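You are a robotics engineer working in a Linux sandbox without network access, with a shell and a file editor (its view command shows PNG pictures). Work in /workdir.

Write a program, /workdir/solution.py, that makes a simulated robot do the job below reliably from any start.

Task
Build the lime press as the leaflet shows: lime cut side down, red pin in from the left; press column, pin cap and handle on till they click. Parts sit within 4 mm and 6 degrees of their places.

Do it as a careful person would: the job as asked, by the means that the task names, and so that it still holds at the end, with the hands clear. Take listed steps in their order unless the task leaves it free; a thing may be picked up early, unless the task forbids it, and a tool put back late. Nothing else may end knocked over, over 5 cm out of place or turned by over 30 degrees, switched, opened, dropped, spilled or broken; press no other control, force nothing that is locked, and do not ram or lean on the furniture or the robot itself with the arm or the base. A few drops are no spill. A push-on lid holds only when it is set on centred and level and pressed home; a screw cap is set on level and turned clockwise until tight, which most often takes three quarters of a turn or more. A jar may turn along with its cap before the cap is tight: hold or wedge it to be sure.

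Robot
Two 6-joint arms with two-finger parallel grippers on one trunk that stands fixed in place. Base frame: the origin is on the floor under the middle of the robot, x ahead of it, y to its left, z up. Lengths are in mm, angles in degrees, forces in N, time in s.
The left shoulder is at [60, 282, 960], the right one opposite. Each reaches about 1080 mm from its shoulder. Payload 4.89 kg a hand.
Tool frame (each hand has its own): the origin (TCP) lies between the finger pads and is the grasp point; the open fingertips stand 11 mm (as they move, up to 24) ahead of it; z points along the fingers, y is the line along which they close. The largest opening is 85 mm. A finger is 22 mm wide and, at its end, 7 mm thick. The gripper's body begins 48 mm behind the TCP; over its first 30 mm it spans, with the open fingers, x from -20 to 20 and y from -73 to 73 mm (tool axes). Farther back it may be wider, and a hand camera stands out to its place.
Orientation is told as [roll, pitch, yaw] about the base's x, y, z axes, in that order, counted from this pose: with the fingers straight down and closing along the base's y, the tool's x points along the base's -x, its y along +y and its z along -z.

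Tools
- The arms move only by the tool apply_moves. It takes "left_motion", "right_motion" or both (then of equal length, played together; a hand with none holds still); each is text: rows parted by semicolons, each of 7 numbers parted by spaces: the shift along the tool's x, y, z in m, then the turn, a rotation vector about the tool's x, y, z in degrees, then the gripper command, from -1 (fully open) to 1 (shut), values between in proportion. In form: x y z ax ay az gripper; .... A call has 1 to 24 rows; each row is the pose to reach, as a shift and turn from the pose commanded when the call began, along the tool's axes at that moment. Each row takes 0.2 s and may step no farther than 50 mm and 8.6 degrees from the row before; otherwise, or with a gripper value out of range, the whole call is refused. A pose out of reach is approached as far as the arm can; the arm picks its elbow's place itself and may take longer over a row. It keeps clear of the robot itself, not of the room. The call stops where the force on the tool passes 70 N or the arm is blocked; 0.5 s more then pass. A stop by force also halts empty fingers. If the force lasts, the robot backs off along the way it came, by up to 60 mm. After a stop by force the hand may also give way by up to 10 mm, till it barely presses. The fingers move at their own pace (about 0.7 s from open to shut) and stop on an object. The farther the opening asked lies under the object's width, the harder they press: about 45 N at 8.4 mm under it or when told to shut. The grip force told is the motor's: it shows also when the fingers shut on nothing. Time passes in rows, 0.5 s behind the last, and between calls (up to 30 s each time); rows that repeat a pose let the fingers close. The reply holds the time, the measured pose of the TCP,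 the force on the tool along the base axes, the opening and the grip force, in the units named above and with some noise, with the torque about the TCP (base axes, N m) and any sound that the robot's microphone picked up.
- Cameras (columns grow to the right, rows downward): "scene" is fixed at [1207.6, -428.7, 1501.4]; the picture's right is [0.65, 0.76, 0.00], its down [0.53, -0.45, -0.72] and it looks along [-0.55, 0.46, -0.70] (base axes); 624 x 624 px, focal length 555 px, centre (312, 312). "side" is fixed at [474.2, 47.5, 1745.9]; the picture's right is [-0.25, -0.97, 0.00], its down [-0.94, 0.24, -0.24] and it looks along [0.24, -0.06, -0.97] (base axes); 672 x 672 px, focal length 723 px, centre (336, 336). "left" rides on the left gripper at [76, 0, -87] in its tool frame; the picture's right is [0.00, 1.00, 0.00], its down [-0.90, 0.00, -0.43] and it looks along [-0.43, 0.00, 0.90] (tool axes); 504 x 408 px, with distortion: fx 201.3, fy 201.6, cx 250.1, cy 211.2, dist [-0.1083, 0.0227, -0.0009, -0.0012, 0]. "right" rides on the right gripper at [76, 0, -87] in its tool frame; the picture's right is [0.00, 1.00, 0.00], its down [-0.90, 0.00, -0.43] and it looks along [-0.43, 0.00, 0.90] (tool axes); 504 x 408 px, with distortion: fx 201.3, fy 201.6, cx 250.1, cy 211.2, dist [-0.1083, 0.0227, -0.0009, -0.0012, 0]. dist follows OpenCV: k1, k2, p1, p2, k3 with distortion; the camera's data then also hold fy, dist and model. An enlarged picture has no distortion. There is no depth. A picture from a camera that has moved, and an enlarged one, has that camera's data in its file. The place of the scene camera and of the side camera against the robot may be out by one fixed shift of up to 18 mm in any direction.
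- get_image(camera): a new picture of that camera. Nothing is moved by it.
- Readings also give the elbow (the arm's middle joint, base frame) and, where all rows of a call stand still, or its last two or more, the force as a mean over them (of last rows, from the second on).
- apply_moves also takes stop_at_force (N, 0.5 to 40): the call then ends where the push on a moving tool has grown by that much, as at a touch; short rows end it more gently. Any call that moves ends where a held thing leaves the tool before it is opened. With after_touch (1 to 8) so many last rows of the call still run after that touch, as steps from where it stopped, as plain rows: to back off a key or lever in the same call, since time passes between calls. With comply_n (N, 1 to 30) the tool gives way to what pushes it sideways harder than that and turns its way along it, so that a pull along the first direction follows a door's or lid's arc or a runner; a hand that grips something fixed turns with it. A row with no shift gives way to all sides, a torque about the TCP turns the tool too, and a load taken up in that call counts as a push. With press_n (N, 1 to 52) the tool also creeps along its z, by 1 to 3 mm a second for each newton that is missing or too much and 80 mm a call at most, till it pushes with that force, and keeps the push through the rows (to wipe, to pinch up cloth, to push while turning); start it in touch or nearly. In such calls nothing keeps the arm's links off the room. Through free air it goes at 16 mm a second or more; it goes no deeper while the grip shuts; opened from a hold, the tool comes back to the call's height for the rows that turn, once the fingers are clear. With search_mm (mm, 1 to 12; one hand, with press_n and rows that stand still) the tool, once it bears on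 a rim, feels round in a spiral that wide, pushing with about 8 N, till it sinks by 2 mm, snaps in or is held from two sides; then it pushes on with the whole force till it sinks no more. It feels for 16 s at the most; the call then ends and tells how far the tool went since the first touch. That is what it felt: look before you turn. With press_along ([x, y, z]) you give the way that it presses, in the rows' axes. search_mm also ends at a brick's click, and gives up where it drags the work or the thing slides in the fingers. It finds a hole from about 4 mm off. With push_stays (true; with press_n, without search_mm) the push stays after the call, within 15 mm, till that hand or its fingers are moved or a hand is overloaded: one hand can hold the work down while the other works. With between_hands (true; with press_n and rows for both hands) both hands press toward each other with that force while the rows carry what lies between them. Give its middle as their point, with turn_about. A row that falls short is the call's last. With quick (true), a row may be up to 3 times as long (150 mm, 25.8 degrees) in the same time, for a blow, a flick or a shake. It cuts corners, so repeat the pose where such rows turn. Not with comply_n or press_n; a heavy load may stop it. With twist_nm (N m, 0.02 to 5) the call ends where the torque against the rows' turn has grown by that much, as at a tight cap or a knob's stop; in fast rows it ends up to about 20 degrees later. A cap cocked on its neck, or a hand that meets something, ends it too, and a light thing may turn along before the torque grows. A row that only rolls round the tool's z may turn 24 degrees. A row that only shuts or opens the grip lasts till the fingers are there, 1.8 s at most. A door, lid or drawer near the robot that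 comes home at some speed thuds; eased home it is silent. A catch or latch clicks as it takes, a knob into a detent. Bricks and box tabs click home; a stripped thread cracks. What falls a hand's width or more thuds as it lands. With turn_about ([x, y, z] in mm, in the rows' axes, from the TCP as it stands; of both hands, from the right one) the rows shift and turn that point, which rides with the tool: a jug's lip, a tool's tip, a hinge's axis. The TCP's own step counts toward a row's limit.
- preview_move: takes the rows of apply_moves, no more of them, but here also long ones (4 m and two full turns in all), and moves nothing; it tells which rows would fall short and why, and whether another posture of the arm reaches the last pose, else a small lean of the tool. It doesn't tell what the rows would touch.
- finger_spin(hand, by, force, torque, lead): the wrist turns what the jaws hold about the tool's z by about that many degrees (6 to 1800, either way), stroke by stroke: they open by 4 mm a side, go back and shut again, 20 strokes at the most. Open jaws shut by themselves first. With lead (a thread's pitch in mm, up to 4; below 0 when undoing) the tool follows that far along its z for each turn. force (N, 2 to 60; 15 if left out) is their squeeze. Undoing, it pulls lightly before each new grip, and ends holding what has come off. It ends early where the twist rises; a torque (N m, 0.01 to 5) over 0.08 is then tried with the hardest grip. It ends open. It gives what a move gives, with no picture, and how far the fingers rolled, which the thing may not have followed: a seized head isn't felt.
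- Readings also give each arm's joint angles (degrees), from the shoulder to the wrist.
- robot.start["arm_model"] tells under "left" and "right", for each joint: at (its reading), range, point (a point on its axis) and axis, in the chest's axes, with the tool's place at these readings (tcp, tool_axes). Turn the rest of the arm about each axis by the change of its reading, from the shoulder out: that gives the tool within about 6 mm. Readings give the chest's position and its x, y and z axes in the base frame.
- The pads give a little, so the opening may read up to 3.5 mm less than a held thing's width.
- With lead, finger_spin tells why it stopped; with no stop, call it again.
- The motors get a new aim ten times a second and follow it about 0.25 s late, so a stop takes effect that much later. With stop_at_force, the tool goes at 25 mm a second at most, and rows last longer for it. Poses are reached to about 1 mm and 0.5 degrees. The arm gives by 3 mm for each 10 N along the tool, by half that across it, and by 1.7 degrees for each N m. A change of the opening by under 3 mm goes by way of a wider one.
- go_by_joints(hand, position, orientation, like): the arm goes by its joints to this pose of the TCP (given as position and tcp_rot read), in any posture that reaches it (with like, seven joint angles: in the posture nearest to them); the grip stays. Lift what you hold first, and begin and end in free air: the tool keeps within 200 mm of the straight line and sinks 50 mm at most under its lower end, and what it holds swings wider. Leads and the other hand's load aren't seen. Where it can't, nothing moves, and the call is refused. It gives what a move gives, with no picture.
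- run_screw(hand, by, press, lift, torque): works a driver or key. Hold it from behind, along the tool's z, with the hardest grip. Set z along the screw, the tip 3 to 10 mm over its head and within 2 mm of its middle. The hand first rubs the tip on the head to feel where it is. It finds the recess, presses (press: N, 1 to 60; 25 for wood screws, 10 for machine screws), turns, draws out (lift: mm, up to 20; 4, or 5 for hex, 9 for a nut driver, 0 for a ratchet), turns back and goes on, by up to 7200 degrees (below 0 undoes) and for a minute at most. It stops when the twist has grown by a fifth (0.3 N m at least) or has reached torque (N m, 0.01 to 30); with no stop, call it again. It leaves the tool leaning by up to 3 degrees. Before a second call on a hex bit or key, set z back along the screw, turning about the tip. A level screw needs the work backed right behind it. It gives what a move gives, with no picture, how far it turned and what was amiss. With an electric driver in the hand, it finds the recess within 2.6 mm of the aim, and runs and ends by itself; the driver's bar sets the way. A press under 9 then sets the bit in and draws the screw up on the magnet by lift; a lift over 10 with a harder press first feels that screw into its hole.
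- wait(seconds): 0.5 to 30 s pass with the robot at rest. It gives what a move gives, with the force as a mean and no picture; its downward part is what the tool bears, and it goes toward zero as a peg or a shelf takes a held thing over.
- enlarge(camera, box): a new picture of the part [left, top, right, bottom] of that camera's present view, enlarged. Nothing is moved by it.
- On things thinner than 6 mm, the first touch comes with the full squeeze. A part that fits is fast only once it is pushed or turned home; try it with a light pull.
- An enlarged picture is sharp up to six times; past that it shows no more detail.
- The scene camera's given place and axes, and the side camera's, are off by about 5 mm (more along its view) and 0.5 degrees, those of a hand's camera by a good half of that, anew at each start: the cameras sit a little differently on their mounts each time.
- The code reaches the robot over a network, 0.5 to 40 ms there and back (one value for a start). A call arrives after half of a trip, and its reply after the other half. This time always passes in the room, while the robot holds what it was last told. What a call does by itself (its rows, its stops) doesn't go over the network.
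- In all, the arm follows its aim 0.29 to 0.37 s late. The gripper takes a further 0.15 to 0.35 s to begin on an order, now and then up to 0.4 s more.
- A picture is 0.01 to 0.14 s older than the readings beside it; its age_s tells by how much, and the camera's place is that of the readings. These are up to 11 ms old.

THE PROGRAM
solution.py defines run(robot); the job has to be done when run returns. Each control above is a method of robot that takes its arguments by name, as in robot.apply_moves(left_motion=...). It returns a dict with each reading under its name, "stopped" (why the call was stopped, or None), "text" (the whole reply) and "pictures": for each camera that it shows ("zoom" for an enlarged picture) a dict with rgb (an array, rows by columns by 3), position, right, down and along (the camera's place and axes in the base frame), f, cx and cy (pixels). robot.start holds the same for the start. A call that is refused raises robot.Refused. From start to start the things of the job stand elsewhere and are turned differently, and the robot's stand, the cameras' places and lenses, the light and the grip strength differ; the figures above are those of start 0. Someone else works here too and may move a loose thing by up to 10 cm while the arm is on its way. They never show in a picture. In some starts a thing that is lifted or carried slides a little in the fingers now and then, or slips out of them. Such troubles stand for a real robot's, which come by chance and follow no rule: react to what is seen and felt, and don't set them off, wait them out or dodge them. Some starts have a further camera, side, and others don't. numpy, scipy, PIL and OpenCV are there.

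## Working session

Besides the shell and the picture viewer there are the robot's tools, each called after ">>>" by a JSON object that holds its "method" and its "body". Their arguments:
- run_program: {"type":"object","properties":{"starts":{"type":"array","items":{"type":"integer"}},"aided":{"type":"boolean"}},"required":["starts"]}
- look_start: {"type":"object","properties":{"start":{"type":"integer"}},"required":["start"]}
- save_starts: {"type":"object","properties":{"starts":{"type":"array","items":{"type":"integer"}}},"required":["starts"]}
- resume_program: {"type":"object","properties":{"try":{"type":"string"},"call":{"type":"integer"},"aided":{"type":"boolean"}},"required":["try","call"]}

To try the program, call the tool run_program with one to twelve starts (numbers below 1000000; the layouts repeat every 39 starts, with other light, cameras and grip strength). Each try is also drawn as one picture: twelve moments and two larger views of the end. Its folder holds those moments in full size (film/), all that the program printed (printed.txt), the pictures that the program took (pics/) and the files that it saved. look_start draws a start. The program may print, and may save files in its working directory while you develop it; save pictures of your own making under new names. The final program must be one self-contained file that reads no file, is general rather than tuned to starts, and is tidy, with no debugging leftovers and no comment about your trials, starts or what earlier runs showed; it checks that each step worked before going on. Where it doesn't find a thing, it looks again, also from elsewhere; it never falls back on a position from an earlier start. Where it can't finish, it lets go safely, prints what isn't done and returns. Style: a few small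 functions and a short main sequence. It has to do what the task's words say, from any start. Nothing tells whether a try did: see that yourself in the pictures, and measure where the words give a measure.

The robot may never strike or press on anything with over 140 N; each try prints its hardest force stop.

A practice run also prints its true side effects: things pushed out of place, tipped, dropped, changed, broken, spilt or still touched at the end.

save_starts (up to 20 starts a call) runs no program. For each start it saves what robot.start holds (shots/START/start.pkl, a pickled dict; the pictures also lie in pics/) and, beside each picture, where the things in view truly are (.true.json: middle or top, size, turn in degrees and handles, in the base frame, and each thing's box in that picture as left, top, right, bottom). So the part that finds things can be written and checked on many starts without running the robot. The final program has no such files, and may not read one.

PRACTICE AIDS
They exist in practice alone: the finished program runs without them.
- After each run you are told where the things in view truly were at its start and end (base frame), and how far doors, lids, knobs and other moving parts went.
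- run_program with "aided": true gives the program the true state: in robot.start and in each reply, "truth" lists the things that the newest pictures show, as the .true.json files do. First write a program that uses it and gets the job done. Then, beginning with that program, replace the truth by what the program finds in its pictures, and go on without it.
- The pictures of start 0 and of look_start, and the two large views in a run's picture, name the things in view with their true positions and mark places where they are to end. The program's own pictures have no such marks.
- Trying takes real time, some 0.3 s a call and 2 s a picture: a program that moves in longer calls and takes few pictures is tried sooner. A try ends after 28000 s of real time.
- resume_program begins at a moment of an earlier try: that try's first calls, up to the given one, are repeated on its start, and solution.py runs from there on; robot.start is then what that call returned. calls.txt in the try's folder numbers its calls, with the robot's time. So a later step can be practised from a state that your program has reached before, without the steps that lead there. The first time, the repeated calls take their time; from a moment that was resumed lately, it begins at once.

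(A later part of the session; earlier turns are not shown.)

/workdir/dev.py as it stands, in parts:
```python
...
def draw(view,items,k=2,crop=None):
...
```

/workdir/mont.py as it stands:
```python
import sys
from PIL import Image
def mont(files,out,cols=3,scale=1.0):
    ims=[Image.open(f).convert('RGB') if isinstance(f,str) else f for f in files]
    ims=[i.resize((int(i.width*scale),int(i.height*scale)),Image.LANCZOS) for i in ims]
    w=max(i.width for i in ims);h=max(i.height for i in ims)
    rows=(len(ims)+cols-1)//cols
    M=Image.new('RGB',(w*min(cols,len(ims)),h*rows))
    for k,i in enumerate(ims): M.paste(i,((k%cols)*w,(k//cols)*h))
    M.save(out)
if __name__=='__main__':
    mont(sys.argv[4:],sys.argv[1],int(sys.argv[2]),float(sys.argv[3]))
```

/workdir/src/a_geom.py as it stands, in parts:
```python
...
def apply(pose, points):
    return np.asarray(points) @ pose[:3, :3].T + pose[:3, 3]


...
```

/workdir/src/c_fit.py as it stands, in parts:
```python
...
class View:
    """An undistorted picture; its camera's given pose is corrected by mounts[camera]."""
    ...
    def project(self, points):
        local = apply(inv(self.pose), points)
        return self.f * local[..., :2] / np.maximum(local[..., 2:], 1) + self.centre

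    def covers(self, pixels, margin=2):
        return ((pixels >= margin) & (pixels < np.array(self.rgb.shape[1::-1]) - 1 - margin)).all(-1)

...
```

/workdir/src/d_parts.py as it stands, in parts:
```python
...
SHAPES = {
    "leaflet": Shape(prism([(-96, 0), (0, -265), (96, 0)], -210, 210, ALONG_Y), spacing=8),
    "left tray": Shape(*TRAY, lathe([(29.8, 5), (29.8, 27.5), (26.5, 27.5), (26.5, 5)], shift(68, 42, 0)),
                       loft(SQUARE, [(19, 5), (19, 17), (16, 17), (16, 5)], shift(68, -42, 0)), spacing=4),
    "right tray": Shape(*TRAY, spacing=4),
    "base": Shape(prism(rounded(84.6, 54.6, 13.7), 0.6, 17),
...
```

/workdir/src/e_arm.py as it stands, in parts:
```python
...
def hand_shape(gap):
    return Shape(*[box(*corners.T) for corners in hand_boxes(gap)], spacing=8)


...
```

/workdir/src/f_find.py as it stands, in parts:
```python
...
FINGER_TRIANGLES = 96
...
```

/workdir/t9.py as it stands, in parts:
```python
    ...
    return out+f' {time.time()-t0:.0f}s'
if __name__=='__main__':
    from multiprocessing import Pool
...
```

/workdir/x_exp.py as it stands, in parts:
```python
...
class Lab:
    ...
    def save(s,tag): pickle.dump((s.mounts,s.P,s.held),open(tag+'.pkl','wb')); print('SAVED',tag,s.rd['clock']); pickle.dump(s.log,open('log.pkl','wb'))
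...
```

```bash
cd /workdir && cut -c1-220 runs/028_start38/log.txt
```

```text
  11 find base [(0.61, 0.88), (0.19, 0.78), (0.18, 0.73), (0.18, 0.59), (0.12, 0.59)]
  11      vs truth base [-1.3 -1.5  2.4] 0 tilt 0
  11      vs truth leaflet [ 1.6 -5.1  2.1] 1 tilt 0
  62 calibrated {'left': array([ 1.9,  0.1,  2.1, -0.2, -0.1,  0.6]), 'right': array([-0.4, -1.1, -2.3, -0.2, -0.1,  0. ])} [np.float64(0.58), np.float64(0.52), np.float64(0.62), np.float64(0.62), np.float64(0.57), np.fl
  62      vs truth base [ 0.1 -0.  -0.7] -1 tilt 0
  62      vs truth leaflet [ 3.  -3.6 -1. ] 1 tilt 0
  62 find left tray [(0.4, 0.7)]
  62      vs truth left tray [ 0.1 -0.4 -1.4] 0 tilt 0
  62 find right tray [(0.44, 0.68)]
  62      vs truth right tray [-1.8 -1.2 -0.3] 0 tilt 0
  62 find bracket [(0.37, 0.62)]
  62      vs truth bracket [-0.9  0.7 -1.7] 0 tilt 0
  62 find lever [(0.44, 0.78)]
  62      vs truth lever [-0.8 -0.2 -1.4] 1 tilt 90
  62 find lime [(0.57, 0.68)]
  62      vs truth lime [-1.3 -0.3  1.4]  tilt 0
  62 find funnel [(0.58, 0.66)]
  62      vs truth funnel [-0.2  0.3 -0.5]  tilt 0
  62 find pin [(0.42, 0.59)]
  62      vs truth pin [-0.6  0.5 -2.4] 0 tilt 90
  62 find handle [(0.45, 0.55)]
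  62      vs truth handle [-0.3 -0.6 -1.4] 0 tilt 90
  62 find beaker [(0.46, 0.62), (0.22, 0.44)]
  62      vs truth beaker [-0.8 -0.1  2. ]  tilt 0
  62 find strainer [(0.43, 0.63)]
  62      vs truth strainer [-0.3 -0.1  1.2]  tilt 0
  62 find column [(0.29, 0.54)]
  62      vs truth column [ 1.  -0.8  1.7] -1 tilt 0
  62 find cap [(0.36, 0.37)]
  62      vs truth cap [-1.  -1.  -2.1] -2 tilt 90
  62 wall -581.1695826971594
  62 plan column left 1.3 tilt 0
  89   seen column [-0.1  0.7 -1.4 -0.2  0.1  1. ] [0.45 0.45]
  89      vs truth column [0.9 0.2 0.3] 0 tilt 0
  89 plan column left 1.3 tilt 0
  97    at l [ 1.5 -0.2 -1.  -0.  -0.3 -0.3] F [-1.3, 0.6, -0.7] gap 43.2   #51
  98    shut l F [0.7, -0.6, 0.1] gap 30.9   #52
 104   seen base [ 0.1  0.8  0.2 -0.   0.  -0.1] [0.68 0.74]
 104      vs truth base [ 0.3  0.8 -0.5] -1 tilt 0
 104   held column [ 0.2  0.5 -0.1  0.2 -0.1  0. ] [ 0.5  0.6 -0.3  0.1 -0.2  0.1] [0.47 0.49]
 109    feel l [ 0.6 -0.7  0.8 -0.4 -0.2  0.1] F [-0.1, -0.2, -2.5] gap 30.3 stopped in row 5 (left hand): the force on the tool changed   #61
 110    press l [ 0.4 -0.5 -0.5 -0.3 -0.1  0.1] F [-1.1, 0.3, 4.0] gap 30.3  ['heard: snap'] #62
 118   seen column [ 0.4 -0.2 -0.8 -0.1 -0.   0.2] [0.44 0.40]
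 118      vs truth column [ 0.4  0.3 -0.7] 0 tilt 0
 118 plan beaker right 1.9 tilt 10
 132   seen beaker [ 0.5  0.8 -1.3 -0.  -0.4  0. ] [0.63 0.53]
 132      vs truth beaker [-0.1  0.4  0.7]  tilt 0
 132 plan beaker right 2.0 tilt 10
 141    at r [ 1.8  0.2  1.1 -0.  -0.1  0. ] F [0.7, 0.0, -0.1] gap 62.1   #79
 143    shut r F [0.4, 0.5, 0.6] gap 50.3   #80
 150   seen base [-0.2 -1.   0.8 -0.   0.   0.3] [0.57 0.60]
 150      vs truth base [ 0.  -0.1  0.3] 0 tilt 0
 150   held beaker [-0.1 -0.  -0.  -0.   0.1  0. ] [-0.2 -0.1  0.  -0.   0.2  0. ] [0.67 0.67]
 156    feel r [ 0.4 -0.5  0.3  0.  -0.   0.1] F [-0.5, 0.3, 2.2] gap 50.3   #89
 162   seen beaker [-0.1 -0.6  0.4 -0.1 -0.   0. ] [0.55 0.59]
 162      vs truth beaker [-0.1  0.2  1.4]  tilt 0
 162 plan bracket left 0.7 tilt 0
 171   seen bracket [ 0.8  0.1  1.   0.1 -0.  -0.1] [0.45 0.51]
 171      vs truth bracket [-0.1  0.8 -0.7] 0 tilt 0
 171 plan bracket left 0.7 tilt 0
 178    at l [-0.9  0.9  0.3  0.  -0.2  0.2] F [1.0, 0.2, -0.2] gap 52.5   #104
 180    shut l F [-0.2, -0.3, 0.1] gap 39.3   #105
 187   seen column [ 0.   0.1  0.1 -0.  -0.   0. ] [0.43 0.45]
 187      vs truth column [ 0.5  0.4 -0.6] 0 tilt 0
 187   held bracket [ 0.   0.6 -0.2  0.2  0.1  0.2] [ 0.1  0.7 -0.6  0.3 -0.1  0.1] [0.57 0.58]
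 195    feel l [-0.2  0.1  1.2 -0.1  0.3  0. ] F [-0.3, 0.3, 0.6] gap 39.3 stopped in row 19 (left hand): the force on the tool changed  #115
 202   seen bracket [-0.4  0.2  0.8  0.   0.3  0.1] [0.45 0.39]
 202      vs truth bracket [ 0.6  0.7 -1.1] 0 tilt 0
 202 plan funnel right 0.0 tilt 0
 217   seen funnel [ 0.3 -0.3  1.   0.3 -0.2 -0. ] [0.75 0.74]
 217      vs truth funnel [0.2 0.1 0.5]  tilt 0
 217 plan funnel right 0.0 tilt 0
 230    at r [-0.9  1.6 -0.6 -0.2  0.1  0.1] F [0.1, -0.2, -0.3] gap 72.1   #129
 232    shut r F [0.1, 0.6, -0.5] gap 58.6   #130
 240   seen bracket [-0.6 -0.4  0.1 -0.  -0.   0.4] [0.56 0.61]
 240      vs truth bracket [-0.1  0.1 -0.9] 0 tilt 0
 240   held funnel [-0.  -0.  -0.   0.1  0.   0. ] [ 0.   0.  -0.1  1.1  0.   0. ] [0.55 0.63]
 248    feel r [ 0.8 -0.  -0.8  0.3 -0.4  0. ] F [0.6, 0.5, 2.7] gap 58.6   #141
 254   seen funnel [ 0.5 -1.1 -0.5 -0.6 -0.9 -0. ] [0.75 0.75]
 254      vs truth funnel [-0.6  0.1  0.4]  tilt 1
 254 plan strainer right 0.0 tilt 0
 263   seen strainer [ 0.7  0.  -0.8 -0.4 -1.   0. ] [0.56 0.71]
 263      vs truth strainer [ 0.3 -0.   0.3]  tilt 0
 263 plan strainer right 0.0 tilt 1
 273    at r [ 1.1  0.7 -0.   0.2 -0.2 -0.1] F [-1.0, -0.1, -0.2] gap 64.4   #155
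 275    shut r F [1.1, -0.5, -0.2] gap 51.3   #156
 281   seen funnel [ 0.2  0.  -0.1  0.  -0.   0. ] [0.74 0.74]
 281      vs truth funnel [-0.5  0.2  0.2]  tilt 1
 281   held strainer [ 0.5  0.1  0.3 -0.  -0.1 -0. ] [ 1.4  0.2  0.2 -0.3 -0.4  0. ] [0.40 0.66]
 290    feel r [-0.5  0.3 -0.8 -0.1 -0.1 -0.2] F [-0.6, -0.6, -0.3] gap 51.0 stopped in row 3 (right hand): the force on the tool changed  #169
 296   seen strainer [ 0.8 -0.1  0.5 -0.1 -0.8 -0. ] [0.75 0.65]
 296      vs truth strainer [-0.1 -0.5  0.5]  tilt 1
 296 plan lime right 0.0 tilt 0
 304   seen lime [ 0.5  0.2  1.3 -0.   0.1 -0. ] [0.73 0.73]
 304      vs truth lime [-0.8 -0.1  2.7]  tilt 0
 304 plan lime right 0.0 tilt 0
 314    at r [ 1.1 -0.1 -1.   0.3 -0.2  0.4] F [-0.2, -0.1, 0.0] gap 55.1   #182
 316    shut r F [0.6, 0.0, 0.3] gap 39.0   #183
 323   seen strainer [-0.1  0.1 -0.2  0.  -0.  -0. ] [0.66 0.73]
 323      vs truth strainer [-0.2 -0.4  0.3]  tilt 1
 323   held lime [ 0.1  0.   0.1  0.  -0.   0. ] [-1.5  0.2  1.9  0.   4.8  0. ] [0.55 0.65]
 332    feel r [-0.3 -0.4  1.3  0.2 -0.  -0.2] F [0.1, 0.1, 0.2] gap 39.0 stopped in row 3 (right hand): the force on the tool changed  #197
 338   seen lime [ 0.  -0.4  1.2  0.  -0.   0. ] [0.75 0.63]
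 338      vs truth lime [-0.4  0.2  3.1]  tilt 1
 338 plan lever right 0.1 tilt 0
 342   seen lever [ 1.4 -0.9  1.2  0.   0.3 -0.9] [0.42 0.53]
 342      vs truth lever [ 0.6 -0.1  0.1] 0 tilt 90
 342 plan lever right 0.1 tilt 0
 350    at r [ 0.6 -1.1  1.4  0.2 -0.1  0.2] F [0.2, 0.1, -0.4] gap 25.4   #211
 351    shut r F [0.1, 0.0, -0.5] gap 11.9   #212
 356   seen column [-0.4 -0.6  0.2  0.  -0.   0.1] [0.42 0.37]
 356      vs truth column [ 0.  -0.2 -0.4] 0 tilt 0
 356   held lever [ 0.3  0.3  0.   0.  -0.   0.1] [ 0.5  0.4  1.2 -0.   5.1  0. ] [0.51 0.54]
 365    feel r [-0.4  0.6 -0.1 -0.2  0.2 -0.1] F [0.0, -0.1, 0.7] gap 11.9 stopped in row 7 (right hand): the force on the tool changed  #223
 371   seen lever [-1.1  0.1  0.8 -0.4 -1.1  0.1] [0.50 0.51]
 371      vs truth lever [-0.4  0.3  1. ] 0 tilt 91
 371 plan pin left 6.5 tilt 28
 381   seen pin [ 1.6 -0.5  1.7  0.6 -0.   0. ] [0.69 0.67]
 381      vs truth pin [ 1.  -0.  -0.8] 0 tilt 90
 381 plan pin left 5.1 tilt 27
 388    at l [-0.   0.5 -0.9 -0.2  0.2  0.1] F [-0.4, 0.8, 0.0] gap 34.9   #239
 390    shut l F [0.0, 0.0, 0.4] gap 21.7   #240
 395   seen column [ 0.2  0.6  0.2 -0.   0.  -0. ] [0.36 0.34]
 395      vs truth column [ 0.3  0.4 -0.3] 0 tilt 0
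 395   held pin [-0.   0.1  0.   0.   0.   0. ] [-3.7  0.5  4.1  0.2 -0.1  0.3] [0.58 0.57]
 407    feel l [-0.5 -0.1 -0.5  0.1 -0.3 -0.1] F [-0.1, 1.3, 0.2] gap 21.7 stopped in row 12 (left hand): the force on the tool changed  #253
 414   seen pin [ 0.3 -0.1 -0.5 -0.  -0.  -0.2] [0.66 0.66]
 414      vs truth pin [ 0.6  0.3 -0.2] -179 tilt 90
 414 plan cap right 7.7 tilt 28
 424   seen cap [ 0.6  0.5  2.3 -0.3 -0.  -0.3] [0.70 0.68]
 424      vs truth cap [-0.4 -0.5  0.2] 2 tilt 90
 424 plan cap right 5.2 tilt 28
 431    at r [ 1.2 -0.1  0.1  0.  -0.1  0.2] F [0.2, -0.4, 0.3] gap 35.4   #270
 433    shut r F [-0.1, -0.1, -0.2] gap 21.8   #271
 442    at l [ 1.5  0.4 -0.2 -0.1  0.2  0.2] F [0.8, -0.5, 0.3] gap 35.5   #275
 443    shut l F [-3.1, 2.7, 0.7] gap 21.7   #276
 445    backing l F [-3.8, 6.3, 0.9] gap 21.7   #277
 451   seen column [-0.5 -0.9  0.7  0.  -0.  -0. ] [0.35 0.29]
 451      vs truth column [-0.4 -0.5  0.5] 0 tilt 0
 451   held cap [ 0.   0.2  0.   0.  -0.   0. ] [ 1.9  0.4 -2.1  0.   0.   0.1] [0.55 0.67]
 457    feel r [  0.4 -11.6  -0.7  -0.1  -0.1  -0. ] F [0.7, 0.5, 0.7] gap 21.8 stopped in row 4 (right hand): the force on the tool changed  #287
 459    press r [ 0.7 -3.6  0.  -0.2 -0.1  0. ] F [-3.8, -4.4, 1.1] gap 21.8   #288
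 468    ! stopped in row 5 (right hand): it sank and bears again, or is held from two sides; the commanded pose is now the measured one #289
 468    search r [-1.  -3.2  0.8 -0.4 -3.9 -1.2] F [0.4, -0.7, 0.1] gap 21.8 stopped in row 5 (right hand): it sank and bears again, or i ['the right tool went since the first touch: [-3.1, 0.7, 0.6]'] #289
 470    hard r [-1.  -1.1  1.4 -1.2 -3.7 -1.2] F [-4.8, -17.6, 3.7] gap 21.8   #290
add part: the cap did not go home
 484    at l [-0.1 -0.3  0.3 -0.1  0.2  0.3] F [0.2, -0.7, -0.5] gap 35.6   #299
 486    shut l F [0.5, -0.6, 0.3] gap 21.6   #300
 488    backing l F [-0.8, 6.6, -0.2] gap 21.6   #301
 492   seen column [-0.1 -0.2  0.3  0.  -0.  -0.2] [0.35 0.30]
 492      vs truth column [-0.6 -0.7  0.7] 0 tilt 0
 492   held cap [ 0.1 -0.   0.1  0.  -0.   0. ] [ 0.1 -0.1  1.7 -0.  -0.1 -0. ] [0.35 0.63]
 501    feel r [-0.3 -0.9 -0.5 -0.2  0.  -0.2] F [1.4, 2.3, -0.8] gap 21.8 stopped in row 5 (right hand): the force on the tool changed ['heard: snap'] #312
 517   seen cap [-0.4 -1.3 -0.7 -0.1 -0.  -0.4] [0.69 0.68]
 517      vs truth cap [-0.4 -0.7  0.7] -89 tilt 90
 517 plan handle right 0.1 tilt 0
 524   seen handle [ 1.5  0.7  0.9 -0.   0.9  0.2] [0.51 0.56]
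 524      vs truth handle [1.2 0.  0.1] 0 tilt 90
 524 plan handle right 0.1 tilt 1
 532    at r [-0.3  0.5 -0.1 -0.2 -0.1 -0.4] F [-0.1, -0.3, 0.2] gap 36.9   #330
 534    shut r F [0.0, -0.3, -0.3] gap 23.7   #331
 542   seen lever [ 0.  -0.1  0.  -0.   0.   0.1] [0.05 0.01]
 556 find base [(0.39, 0.63)]
 556      vs truth base [-0.3 -0.5 -1.5] -1 tilt 0
add part: the lever was not where it had been
 567   seen lever [-0.   0.3 -0.   0.  -0.  -0.2] [0.11 0.07]
add part: no way for the right hand
Stopped: no way for the right hand. Not done: handle
clock 583 cpu 111
```

```bash
cd /workdir && cat > sv.py <<'EOF'
"""show logged views: sv.py run t0 t1 [scale]"""
import sys
from dev import *
def load_views(run):
    return pickle.load(open(f'/workdir/runs/{run}/views.pkl','rb'))
def rebuild(v,name='same'):
    name=v['name'] if name=='same' else name
    p={**v['pic'],'rgb':cv2.imdecode(v['pic']['rgb'],1)[...,::-1].copy()}
    view=View(v['side'],p,v['mounts'])
    other='left' if v['side']=='right' else 'right'
    bodies=[(hand_shape(round(v['hands'][other][1])),v['hands'][other][0])]+[(SHAPES[n],q) for n,q in v['things'].items() if name and n!=name]
    screens=[apply(q,s.triangles) for s,q in bodies if view.covers(view.project(apply(q,s.cloud))).any()]
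    hp,g=v['hands'][v['side']]
    view.screens=np.concatenate([apply(hp,hand_shape(round(g)).triangles[:FINGER_TRIANGLES]),*screens])
    return view
if __name__=='__main__':
    V=load_views(sys.argv[1]); t0,t1=map(float,sys.argv[2:4]); ims=[]
    for i,v in enumerate(V):
        if t0<=v['clock']<=t1:
            view=rebuild(v)
            im=draw(view,[(SHAPES[v['name']],v['things'][v['name']])] if v['name'] else [],k=1)
            a=np.array(im); cv2.putText(a,'%d t=%.0f %s %s'%(i,v['clock'],v['side'],v['name']),(4,14),0,.5,(0,0,255),1)
            ims.append(a)
    cols=int(sys.argv[4]) if len(sys.argv)>4 else 3
    h=max(a.shape[0] for a in ims); w=max(a.shape[1] for a in ims)
    rows=(len(ims)+cols-1)//cols
    M=np.zeros((rows*h,cols*w,3),np.uint8)
    for i,a in enumerate(ims): M[i//cols*h:i//cols*h+a.shape[0],i%cols*w:i%cols*w+a.shape[1]]=a
    s=min(1,1600/M.shape[1]); M=cv2.resize(M,None,fx=s,fy=s,interpolation=cv2.INTER_AREA)
    Image.fromarray(M).save('v/sv.png'); print(len(ims),M.shape)
EOF
python3 sv.py 028_start38 535 544 2
```

```text
2 (408, 1008, 3)
```

View /workdir/v/sv.png

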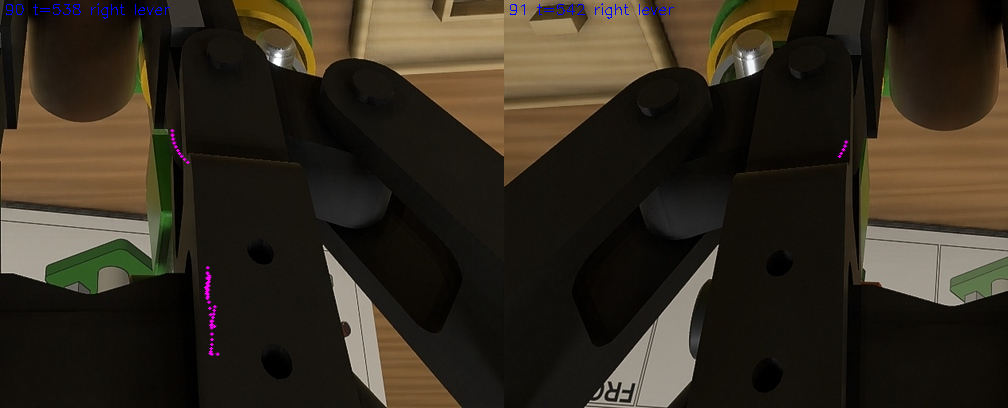

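```bash
cd /workdir && grep -v "vs truth\|^ *[0-9]* find " runs/028_start0/log.txt | cut -c1-200 | sed -n 1,200p
```

```text
  62 calibrated {'left': array([ 1.8,  0.5,  1.4,  0. , -0. , -0.1]), 'right': array([ 1.7, -1.5,  9.1,  0.5, -0.2,  0.3])} [np.float64(0.55), np.float64(0.61), np.float64(0.67), np.float64(0.61), np.
  62 wall -583.7608685641846
  62 plan column left 2.0 tilt 10
  93   seen column [ 0.4 -0.7 -1.   0.1 -0.2 -0.1] [0.50 0.44]
  93 plan column left 2.0 tilt 10
 101    at l [ 0.4 -0.8  1.   0.2  0.1  0.2] F [1.2, -0.4, 0.5] gap 43.2   #51
 102    shut l F [-1.1, 0.3, 0.2] gap 29.7   #52
 108   seen base [ 0.7 -0.6 -0.2 -0.   0.   0.2] [0.71 0.70]
 108   held column [ 0.2 -0.6 -0.1 -0.2 -0.1 -0.1] [ 0.5 -0.9 -0.4  0.  -0.1  0. ] [0.44 0.53]
 115    feel l [ 0.6  0.3  0.6 -0.1 -0.3 -0.1] F [0.6, 0.9, -2.4] gap 29.7 stopped in row 4 (left hand): the force on the tool changed   #63
 117    press l [ 0.9  0.4 -0.5  0.2 -0.4 -0. ] F [0.9, 0.6, 2.0] gap 29.7  ['heard: snap'] #64
 124   seen column [ 0.  -0.2 -0.8  0.1  0.1 -0.3] [0.42 0.46]
 124 plan beaker right 2.0 tilt 10
 135   seen beaker [-1.7  1.5  0.4  0.  -0.3  0. ] [0.53 0.65]
 135 plan beaker right 2.0 tilt 10
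 144    at r [ 1.3 -0.  -1.2 -0.2  0.2 -0. ] F [-0.7, -0.8, -0.4] gap 62.3   #79
 146    shut r F [-0.1, 0.0, -0.1] gap 49.2   #80
 152   seen base [-0.9  1.1 -0.3  0.   0.  -0.3] [0.58 0.40]
 152   held beaker [ 0.1  0.6  0.2  0.2 -0.1 -0. ] [-0.2  0.8  0.7  0.1  0.1 -0. ] [0.52 0.67]
 160    feel r [-0.7  1.2  0.5  0.3 -0.   0.3] F [-0.3, 0.8, 0.3] gap 49.2 stopped in row 3 (right hand): the force on the tool changed  #91
 165   seen beaker [-1.1  0.4  0.9 -0.2  0.   0. ] [0.42 0.57]
 165 plan bracket left 6.4 tilt 30
 176   seen bracket [ 0.2  0.5  0.3 -0.1  0.3 -0.2] [0.63 0.61]
 176 plan bracket left 6.5 tilt 30
 182    at l [-1.   0.6  0.5 -0.1 -0.3  0.3] F [0.3, 0.2, -0.1] gap 52.5   #106
 184    shut l F [0.7, 0.6, -0.8] gap 38.7   #107
 193   seen column [-0.5  0.3 -0.  -0.  -0.  -0.1] [0.46 0.45]
 193   held bracket [ 0.4 -0.4  0.3  0.4  0.  -0.4] [ 1.3 -0.7  0.8  0.1 -0.5 -0.2] [0.46 0.60]
 199    feel l [ 0.   0.  68.2 -0.2 -0.1  0.3] F [0.0, 0.1, -1.0] gap 38.7 stopped in row 3 (left hand): the force on the tool changed   #117
 204    press l [ 0.2  0.4  0.4 -0.2  0.1  0.3] F [-1.1, -0.1, 7.5] gap 38.7   #118
 214   seen bracket [-0.4  0.4 -0.1  0.4 -0.3  0.1] [0.63 0.65]
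 214 plan funnel left 1.1 tilt 10
 222   seen funnel [ 0.7 -0.4 -0.9  0.2 -0.2 -0. ] [0.73 0.75]
 222 plan funnel left 1.2 tilt 10
 230    at l [-1.9 -0.6 -0.8 -0.1  0.1  0.2] F [0.9, 0.0, -0.1] gap 72.2   #132
 232    shut l F [0.5, -0.4, 2.6] gap 58.9   #133
 238   seen bracket [ 0.8 -0.3  0.5 -0.  -0.   0.3] [0.53 0.56]
 238   held funnel [-0.1 -1.  -0.  -0.3  0.   0.1] [-0.3 -1.3  0.3 -0.3 -0.3  0. ] [0.62 0.67]
 244    feel l [-0.   1.1 -1.   0.   0.1  0.1] F [-0.1, -0.2, 3.2] gap 58.9   #142
 250   seen funnel [ 0.3  1.2 -0.4 -0.1 -0.9  0. ] [0.78 0.76]
 250 plan strainer right 0.6 tilt 10
 260   seen strainer [ 1.3  0.3 -0.8  0.1 -0.3  0. ] [0.59 0.55]
 260 plan strainer right 0.6 tilt 10
 268    at r [ 0.7  0.8 -0.1 -0.   0.1  0.1] F [-0.6, -1.2, -0.4] gap 64.1   #156
 270    shut r F [0.6, 0.1, 2.1] gap 51.2   #157
 276   seen funnel [-1.2  0.8  0.2 -0.  -0.  -0. ] [0.70 0.56]
 276   held strainer [-0.2  0.5 -0.   0.1  0.1 -0. ] [-1.   0.6  1.   0.1 -0.5 -0. ] [0.63 0.62]
 282    feel r [ 0.2  0.1  0.3  0.2 -0.3 -0.3] F [-0.3, -0.1, 0.5] gap 51.2 stopped in row 3 (right hand): the force on the tool changed  #166
 288   seen strainer [ 0.6 -0.2  0.3 -0.  -0.7  0. ] [0.62 0.63]
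 288 plan lime left 0.0 tilt 0
 301   seen lime [ 0.6 -1.1 -1.   0.4  0.1 -0. ] [0.69 0.70]
 301 plan lime left 0.0 tilt 0
 310    at l [-1.1  0.1 -0.3  0.1  0.2  0.3] F [-0.4, 0.1, 0.4] gap 55.2   #181
 311    shut l F [0.0, 0.7, 0.1] gap 39.2   #182
 316   seen strainer [ 0.2 -1.2 -0.3 -0.  -0.  -0. ] [0.73 0.65]
 316   held lime [ 0.  -0.1  0.  -0.  -0.  -0. ] [  0.5  -1.    3.8  -0.  -15.   -0. ] [0.33 0.66]
 325    feel l [-0.5  0.7  0.2  0.2 -0.1 -0.3] F [0.5, 0.0, 0.5] gap 39.2 stopped in row 3 (left hand): the force on the tool changed   #193
 331   seen lime [-1.9  0.8  3.1 -0.  -0.   0. ] [0.68 0.54]
add part: the lime sits 3.7 mm and 0.0 degrees off its place
 333 plan lime left 0.0 tilt 2
 342   seen lime [ 0.  -0.7  0.8 -0.  -0.1  0. ] [0.74 0.75]
 342 plan lime left 0.0 tilt 2
 351    at l [ 0.4 -0.9 -0.3  0.1  0.5  0.1] F [0.2, -0.7, 0.9] gap 54.9   #208
 352    shut l F [-0.2, 0.2, -0.4] gap 38.8   #209
 357   seen strainer [-1.  -0.6 -0.  -0.  -0.   0. ] [0.74 0.62]
 357   held lime [-0.  -0.1 -0.  -0.   0.  -0. ] [-1.7 -0.4  2.2  0.  -5.   0. ] [0.43 0.63]
 368    feel l [ 0.3  0.2  2.3  0.3 -0.1 -0.4] F [-0.4, 0.2, 0.5] gap 38.8 stopped in row 3 (left hand): the force on the tool changed   #222
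 374   seen lime [-0.2 -0.   0.9 -0.  -0.1 -0. ] [0.79 0.69]
 374 plan lever right 0.7 tilt 10
 384   seen lever [11.3 -0.7  0.9  1.2  0.5 -0.1] [0.38 0.29]
 384 plan lever right 0.7 tilt 10
 391    at r [ 1.   0.5  0.5 -0.  -0.  -0.3] F [-0.2, -0.7, 0.4] gap 25.2   #237
 392    shut r F [0.4, -0.3, 0.2] gap 11.9   #238
 398   seen column [-0.5  0.7  0.5 -0.  -0.  -0.1] [0.48 0.43]
 398   held lever [-0.1  0.2 -0.   0.   0.   0.1] [0.1 0.2 1.4 0.7 4.9 0.1] [0.49 0.49]
 404    feel r [-0.7  0.6 -1.4 -0.1 -0.1 -0. ] F [0.4, -0.4, -0.4] gap 11.9 stopped in row 7 (right hand): the force on the tool changed  #248
 410   seen lever [-0.4  0.  -0.  -1.8 -1.2 -0.6] [0.40 0.48]
 410 plan pin left 6.3 tilt 28
 420   seen pin [-1.3 -1.2  0.2  0.6  0.  -0.1] [0.71 0.71]
 420 plan pin left 6.0 tilt 27
 426    at l [ 0.1  1.2  0.5  0.  -0.   0.1] F [-0.7, -0.1, -0.5] gap 35.5   #263
 428    shut l F [-0.4, 0.2, 0.9] gap 21.7   #264
 434   seen column [ 0.6 -1.  -0.1  0.  -0.   0. ] [0.43 0.34]
 434   held pin [-0.1 -0.1 -0.1  0.   0.   0. ] [-7.6 -0.4  6.3 -0.1 19.9 -0.1] [0.47 0.54]
 439    feel l [ 0.3 13.2 -0.4 -0.1 -0.  -0.1] F [-2.0, -0.2, -1.1] gap 21.7 stopped in row 10 (left hand): the force on the tool changed  #273
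 442    press l [-0.1  1.8 -0.5  0.2  0.1 -0. ] F [-3.6, 1.4, -4.2] gap 21.7   #274
 450   seen pin [-0.6  1.  -1.1 -0.   0.   0.1] [0.70 0.72]
 450 plan cap right 7.8 tilt 28
 460   seen cap [-1.   1.6  2.  -0.1  0.   0.2] [0.69 0.72]
 460 plan cap right 5.1 tilt 28
 466    at r [ 0.2 -0.7  1.1 -0.   0.2 -0. ] F [0.3, 0.2, 0.2] gap 34.6   #289
 468    shut r F [-0.5, 0.3, 0.5] gap 21.7   #290
 477    at l [ 0.4 -0.4  0.7 -0.2 -0.2  0.4] F [-0.1, -0.2, -0.4] gap 34.8   #294
 478    shut l F [-0.1, 0.3, -0.2] gap 21.7   #295
 480    backing l F [0.5, 5.5, 0.6] gap 21.7   #296
 484   seen column [-0.6  1.1  0.2 -0.  -0.  -0.1] [0.30 0.31]
 484   held cap [ 0.1  0.2  0.   0.  -0.   0. ] [ 1.9  0.5 -1.9  0.1  0.   0.2] [0.58 0.68]
 490    feel r [  0.5 -10.7  -0.5   0.3   0.1  -0.1] F [-0.2, 0.5, 0.9] gap 21.7 stopped in row 4 (right hand): the force on the tool changed  #305
 493    press r [ 0.7 -2.9 -0.2  0.1  0.2  0. ] F [-3.0, -4.2, 2.9] gap 21.7   #306
 494    hard r [ 0.9 -2.2  0.1 -0.4  0.4  0. ] F [-10.0, -15.8, 3.3] gap 21.7   #307
add part: the cap did not go home
 508    at l [-0.3 -0.4  0.1  0.1 -0.1 -0. ] F [0.3, -0.5, -0.3] gap 35.3   #316
 509    shut l F [0.8, -0.3, 0.2] gap 21.6   #317
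 511    backing l F [-2.0, 7.1, 1.7] gap 21.6   #318
 515   seen column [-0.1  0.   0.  -0.   0.  -0. ] [0.34 0.31]
 515   held cap [-0.   0.1  0.   0.  -0.   0. ] [-1.7  0.3  1.9  0.  -0.   0.1] [0.66 0.71]
 525    feel r [ 0.6 -4.5  0.1  0.1  0.1 -0.2] F [0.2, -1.1, -0.1] gap 21.7 stopped in row 5 (right hand): the force on the tool changed  #330
 527    press r [ 0.8 -2.8  0.  -0.2  0.1 -0.1] F [-2.6, -8.9, -0.3] gap 21.7   #331
 529    hard r [ 1.  -1.7  0.4 -0.7 -0.  -0. ] F [-5.6, -16.8, 1.4] gap 21.7   #332
add part: the cap did not go home
 546 plan cap right 4.8 tilt 28
 555   seen cap [ 0.   2.5 -1.1 -0.1 -0.   0.3] [0.60 0.68]
 555 plan cap right 5.3 tilt 28
 561    at r [ 0.  -0.8  1.7  0.2 -0.1  0.3] F [-0.2, 0.1, -0.3] gap 35.2   #351
 563    shut r F [-0.9, -0.4, 0.8] gap 21.8   #352
 572    at l [ 0.2 -0.7  0.8 -0.  -0.1  0. ] F [-0.6, 0.2, -0.1] gap 35.3   #356
 574    shut l F [1.4, -0.6, -0.5] gap 21.5   #357
 575    backing l F [-0.1, 7.7, -0.4] gap 21.5   #358
 580   seen column [ 0.1 -0.4  0.   0.   0.   0. ] [0.33 0.35]
 580   held cap [ 0.1  0.2  0.1  0.  -0.   0. ] [ 2.   0.5 -1.9  0.1 -0.   0.1] [0.53 0.69]
 588    feel r [ 0.8 -4.4 -0.2 -0.2 -0.   0.1] F [-1.4, -0.7, -0.2] gap 21.8 stopped in row 5 (right hand): the force on the tool changed  #369
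 590    press r [ 0.8 -2.5 -0.1 -0.5 -0.   0.1] F [-3.0, -9.0, 0.8] gap 21.8   #370
 592    hard r [ 0.9 -0.9  0.4 -0.8  0.1  0.3] F [-9.1, -15.7, 1.2] gap 21.8   #371
add part: the cap did not go home
 605    at l [-0.3  0.6  0.5  0.   0.1  0.4] F [-0.6, 0.0, -0.2] gap 35.3   #380
 607    shut l F [-0.5, -0.1, -0.4] gap 21.8   #381
 609    backing l F [0.2, 7.4, 0.2] gap 21.8   #382
 613   seen column [ 0.1 -0.4  0.3  0.   0.   0.1] [0.33 0.36]
 613   held cap [-0.2 -0.  -0.1 -0.   0.  -0. ] [-2.1 -0.3  1.5  0.   0.1  0. ] [0.54 0.66]
 623    feel r [ 0.2 -1.6 -0.4  0.2 -0.2 -0.2] F [0.0, -0.6, -1.3] gap 21.8 stopped in row 5 (right hand): the force on the tool changed  #394
 625    press r [ 0.7  0.2 -0.1 -0.2 -0.2 -0.2] F [-1.1, -7.1, -0.5] gap 21.8   #395
 626    hard r [ 0.6  1.1  0.2 -0.5 -0.1 -0.1] F [-6.2, -17.2, 1.4] gap 21.8   #396
add part: the cap did not go home
 644 plan cap right 4.8 tilt 28
 650   seen cap [-0.6 -0.2 -1.1 -0.1 -0.  -0.1] [0.61 0.65]
 650 plan cap right 5.3 tilt 28
 657    at r [ 0.6 -1.8 -1.3 -0.4 -0.3  0. ] F [0.3, 0.3, 0.1] gap 35.2   #414
 658    shut r F [-0.1, 0.9, 0.3] gap 21.8   #415
 668    at l [-1.1  0.9 -1.4 -0.1 -0.1 -0.2] F [-0.3, -0.2, 0.6] gap 35.2   #420
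 670    shut l F [-0.1, -1.3, -0.3] gap 21.6   #421
 671    backing l F [-0.6, 5.6, 1.6] gap 21.6   #422
 676   seen column [ 0.1  0.2 -0.2 -0.   0.  -0. ] [0.33 0.33]
 676   held cap [-0.1 -0.  -0.1 -0.   0.  -0. ] [ 2.   0.3 -3.8  0.   0.   0.1] [0.43 0.65]
 683    feel r [ 0.6 -5.1  0.4  0.1 -0.1 -0.1] F [0.0, -0.4, 0.6] gap 21.8 stopped in row 5 (right hand): the force on the tool changed  #432
 685    press r [ 0.6 -3.4  0.1 -0.1  0.1  0. ] F [-6.1, -8.7, 2.7] gap 21.8   #433
 691    ! heard: pop #434
 691    ! stopped in row 5 (right hand): it sank and bears again, or is held from two sides; the commanded pose is now the measured one #434
 691    search r [-1.3 -4.2  0.7 -0.2 -0.2 -0.7] F [0.4, -0.1, -0.3] gap 21.8 stopped in row 5 (right hand): it sank and bears again, or i ['the right tool went since the first touch: [-2.4, 0.2, 0.5]
add part: the cap did not go home
Stopped: too many attempts. Not done: cap, handle
clock 715 cpu 111
```

```bash
cd /workdir && ls runs/028_start0 runs/028_start0/film | head -40; grep -n -i "cap" e6.py e6a.py e7.py e8.py x_exp.py | cut -c1-220 | head -40; python3 sv.py 028_start0 440 516 4
```

```text
runs/028_start0:
calls.txt
film
film.png
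log.txt
pics
printed.txt
solution.py
views.pkl

runs/028_start0/film:
00_0s.png
01_33s.png
02_59s.png
03_110s.png
04_140s.png
05_179s.png
06_245s.png
07_311s.png
08_387s.png
09_478s.png
10_591s.png
11_715s.png
e6.py:43:    s.pick(R,'cap',tipG((0,-12.5,-4.2),90,28,22),22,open_by=12)
e6.py:44:    put(s,R,'column',shift(0,-15,133),17,force=8,search=3,z=960,gap=None,d=-d,hover=15,tol=3); s.true('cap','pin'); s.say(L,'L')
e6.py:45:    press(s,R,-d,20,None,6); s.say(L,'L'); s.true('cap','pin','column','base'); press(s,R,-d,2,None,6)
e6.py:46:    s.release(R,34,60); s.true('cap','pin'); s.save('cap')
e6a.py:7:    s.pick(R,'cap',tipG((0,-12.5,-4.2),90,28,22),22,open_by=12)
e6a.py:8:    put(s,R,'column',shift(0,-15,133),17,force=8,search=3,z=960,gap=None,d=-d,hover=15,tol=3); s.true('cap','pin'); s.say(L,'L')
e6a.py:9:    press(s,R,-d,20,None,6); s.say(L,'L'); s.true('cap','pin','column','base'); press(s,R,-d,2,None,6)
e6a.py:10:    s.release(R,34,60); s.true('cap','pin'); s.save('cap')
x_exp.py:67:NAMES={'base':'press base','column':'press column','beaker':'juice beaker','bracket':'ring bracket','funnel':'press funnel','strainer':'press strainer','lime':'key lime half','lever':'press lever','pin':'pivo
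x_exp.py:74:        if n in('pin','cap','handle','lever'):
x_exp.py:75:            if n in('pin','cap'): R=turn(Z,t['yaw']-90)
x_exp.py:76:            P[n]=shift(c)@R@shift({'pin':(0,14,0),'cap':(0,8,0),'handle':(35,0,0),'lever':(57,0,4.5)}[n])
10 (971, 1600, 3)
```

View /workdir/v/sv.png

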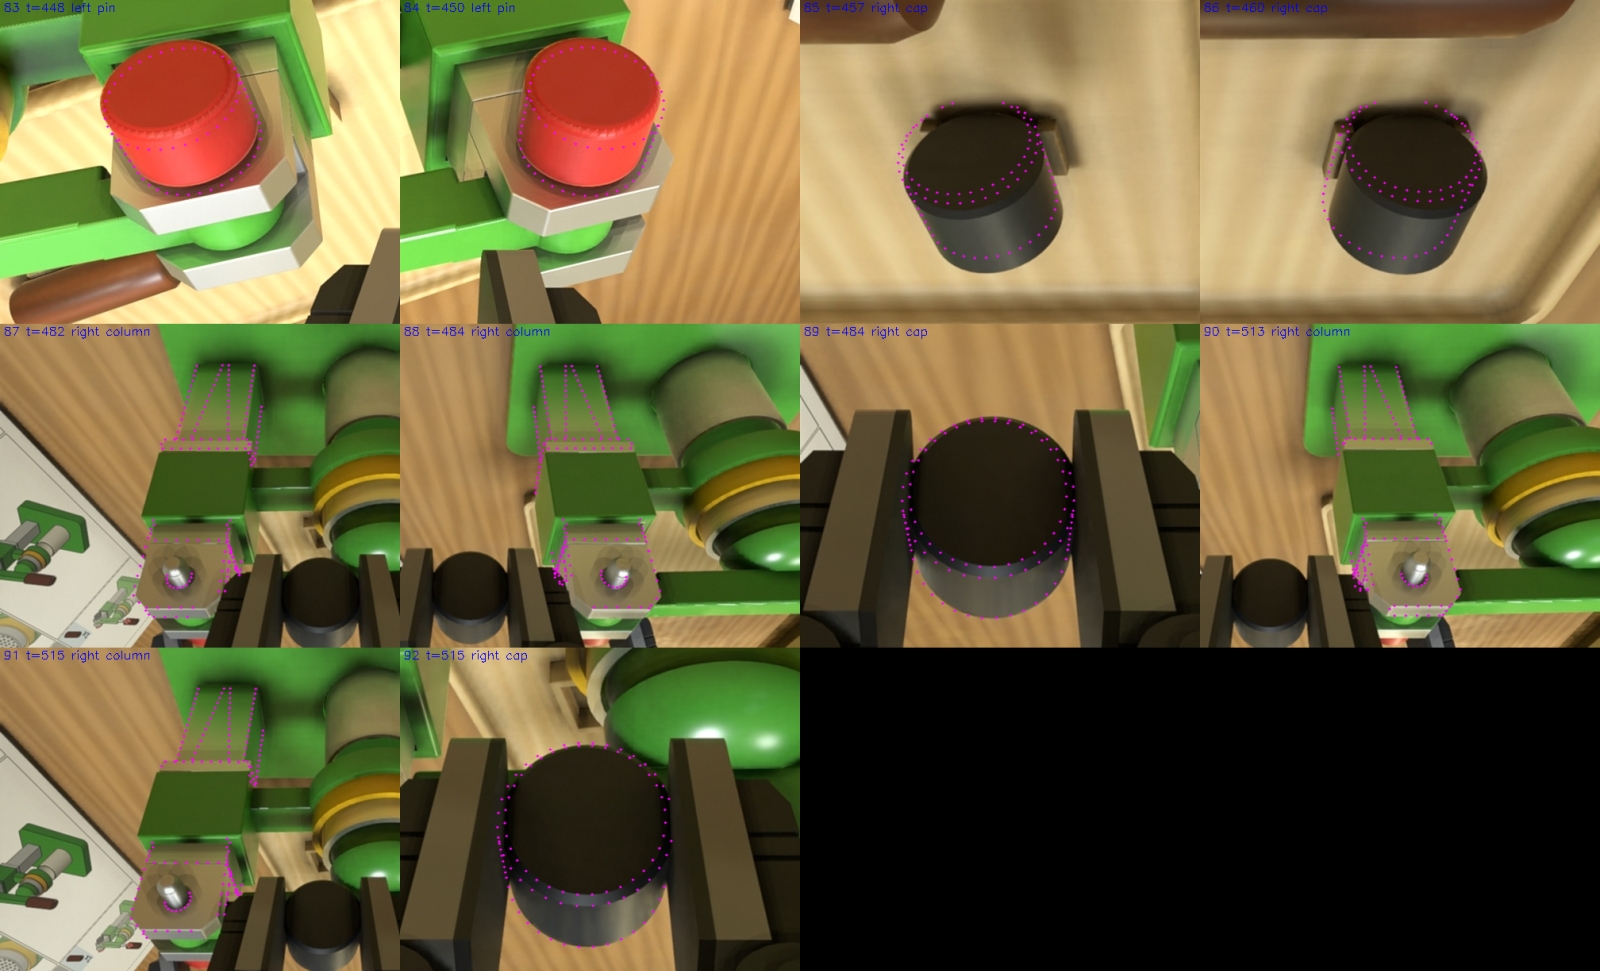

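```bash
cd /workdir && grep -l "pin cap\|'cap'\| cap " runs/*/printed.txt | head -20; cat e6.py | sed -n 1,60p | cut -c1-250
```

```text
runs/005_start0/printed.txt
runs/007_start0/printed.txt
runs/016_start38/printed.txt
runs/025_start38/printed.txt
runs/028_start0/printed.txt
runs/028_start38/printed.txt
def first(s):
    L,R=s.L,s.R
    s.mounts={'left':np.array([0.97,0.55,2.77,-0.02,0.13,0.34]),'right':np.array([-1.42,-1.57,-0.5,-0.21,0.03,0.1])}
    s.park(R); facing(s,'column',7)
    s.pick(L,'column',G((0,0,112),-90),30)
    put(s,L,'base',shift(55,0,6.5),14,force=15,gap=None)
    h=L; press(s,h,-Z,20,None,5); Q=s.P['base']@shift(55,0,6); s.off(h,Q)
    press(s,h,-Z,3,None,5)
    s.release(h,50); s.P['column']=Q; s.P['base']=s.see(L,'base',(3,3,.5,0,0,2)); s.P['column']=s.P['base']@shift(55,0,6); s.true('base','column'); s.park(L); s.save('column')
    facing(s,'beaker'); s.pick(R,'beaker',G((0,0,46),-60,12),49)
    put(s,R,'base',shift(-20,0,12),9,4,gap=62,back=110); s.park(R)
    s.pick(L,'bracket',G((0,0,35),0),39)
    put(s,L,'column',shift(0,0,75.5),72,z=970,gap=52,back=90,comply=2)
    s.P['bracket']=s.see(L,'bracket',(2,2,2,1,1,2))
    facing(s,'funnel'); s.pick(L,'funnel',G((0,0,23+18),0),59,open_by=14)
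    put(s,L,'bracket',shift(-75,0,-10.3),16,force=4,gap=70,back=70,hover=20,tol=3)
    s.P['funnel']=s.see(L,'funnel',(2,2,2,1,1,0)); s.park(L)
    facing(s,'strainer'); s.pick(R,'strainer',G((0,0,8.5+20.6),0),51,open_by=14)
    put(s,R,'funnel',shift(0,0,25),10,force=4,gap=62,back=70,tol=2.5)
    s.P['strainer']=s.see(R,'strainer',(2,2,2,1,1,0))
    facing(s,'lime'); s.pick(R,'lime',G((0,0,6+22.2),0),42,close=37,open_by=14)
    put(s,R,'strainer',shift(0,0,10.4),8,force=3,gap=54,back=70,tol=2.5)
    s.P['lime']=s.see(R,'lime',(2,2,2,0,0,0)); s.save('lime')
def lever(s):
    L,R=s.L,s.R
    s.pick(R,'lever',G((-42,0,-5+24)),12,open_by=16)
    h=R;n='lever';d=-Z; g=s.held['right'][1]
    s.fly(h,s.P['column']@shift(30,-70,180)@inv(g),z=960)
    p,q=relsee(s,h,'column'); s.P['column']=q; g=inv(h.pose)@p; s.held[h.side]=n,g; Q=q@shift(0,0,133)
    h.move(shift(0,0,45)@Q@inv(g)); settle(h,shift(0,0,24)@Q@inv(g),d); s.off(h,Q,'pre'); s.save('prelever')
    h.feel(shift(0,0,-30)@h.pose,3); s.say(h,'feel'); s.off(h,Q)
    press(s,h,d,4,None,8); s.off(h,Q); s.true('lever','lime')
    s.see(R,'lever',(1,1,2,1,5,1))
    s.release(h,28,60)
    s.P['lever']=s.see(R,'lever',(3,2,3,2,5,2)); print(difference(s.P['column'],s.P['lever'])); s.true('lever','lime','column'); s.park(R)
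    s.save('lever')
def tipG(tip,yaw,tilt,gap): return G(tip,yaw,tilt)@shift(0,0,-fingertip(gap))
def endgame(s):
    L,R=s.L,s.R
    s.pick(L,'pin',tipG((0,11.7,-4.2),-90,28,22),22,open_by=12)
    d=-s.P['column'][:3,1]
    put(s,L,'column',shift(0,15,133),47,force=8,search=3,z=960,gap=None,d=d,hover=10,tol=1.5); s.true('pin','lever','column'); s.save('pin')
    s.pick(R,'cap',tipG((0,-12.5,-4.2),90,28,22),22,open_by=12)
    put(s,R,'column',shift(0,-15,133),17,force=8,search=3,z=960,gap=None,d=-d,hover=15,tol=3); s.true('cap','pin'); s.say(L,'L')
    press(s,R,-d,20,None,6); s.say(L,'L'); s.true('cap','pin','column','base'); press(s,R,-d,2,None,6)
    s.release(R,34,60); s.true('cap','pin'); s.save('cap')
    s.pick(R,'handle',tipG((-35,0,-5.5),0,0,24),24,open_by=12)
    s.P['lever']=s.P['lever']; d=s.P['lever'][:3,0]
    put(s,R,'lever',shift(-100,0,0)@turn(X,15),29,force=8,search=3,z=960,gap=None,d=d,hover=10,tol=3); s.true('handle','lever'); s.say(L,'L')
    press(s,R,d,20,None,6); s.say(L,'L'); s.true('handle','lever','column','base'); press(s,R,d,2,None,6)
    s.release(R,36,60); s.release(L,34,60); s.true(*NAMES); s.save('end')
def spin(s):
    h=s.R; B=s.P['base']; s.park(s.L)
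    g=tipG((21.5,0,12.8),90,0,36)
    if posture('right',B@g)[2]<0: pass
    s.fly(h,B@g@shift(0,0,-60),gap=46); s.view(h,['base']); print(posture('right',h.pose))
    h.move(B@g@shift(0,0,-10)); h.feel(B@g@shift(0,0,3),6); s.say(h,'down'); print(difference(B@g,h.pose))
    h.move(shift(0,0,.5)@h.pose); h.set_gap(0); s.say(h,'shut'); s.view(h,['base']); s.true('base')
    p=h.pose
    c=shift(B[:3,3]); sg=1 if posture('right',p)[2]*posture('right',turn(Z,5)@p)[2]>0 and abs(posture('right',p@turn(Z,-5))[2])<abs(posture('right',p)[2]) else -1
```

```bash
cd /workdir && grep -n "cap\|pin" runs/028_start0/log.txt | grep "vs truth" ; tail -30 runs/028_start0/printed.txt | cut -c1-300; sed -n 300,308p runs/028_start0/calls.txt | cut -c1-250
```

```text
20:  62      vs truth pin [ 1.3 -0.5 -0.5] 0 tilt 90
30:  62      vs truth cap [ 0.5 -1.3 -2. ] -3 tilt 90
133: 420      vs truth pin [ 0.  -1.7 -0.5] 0 tilt 90
143: 450      vs truth pin [ 0.2 -2.6 -0.3] 95 tilt 89
146: 460      vs truth cap [-0.4  0.2  0.1] 2 tilt 90
172: 555      vs truth cap [-0.3 -0.1  0. ] -90 tilt 90
198: 650      vs truth cap [-0.6 -0.3  0. ] 90 tilt 90
add part: the lime sits 3.7 mm and 0.0 degrees off its place
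add part: the cap did not go home
add part: the cap did not go home
add part: the cap did not go home
add part: the cap did not go home
add part: the cap did not go home
Stopped: too many attempts. Not done:
cap, handle
clock 715 cpu 111
300 484.4 s enlarge
301 484.6 s enlarge
302 487.1 s apply_moves
303 488.1 s apply_moves
304 489.2 s apply_moves
305 490.5 s apply_moves
306 492.8 s apply_moves
307 494.4 s apply_moves
308 496.0 s apply_moves
```

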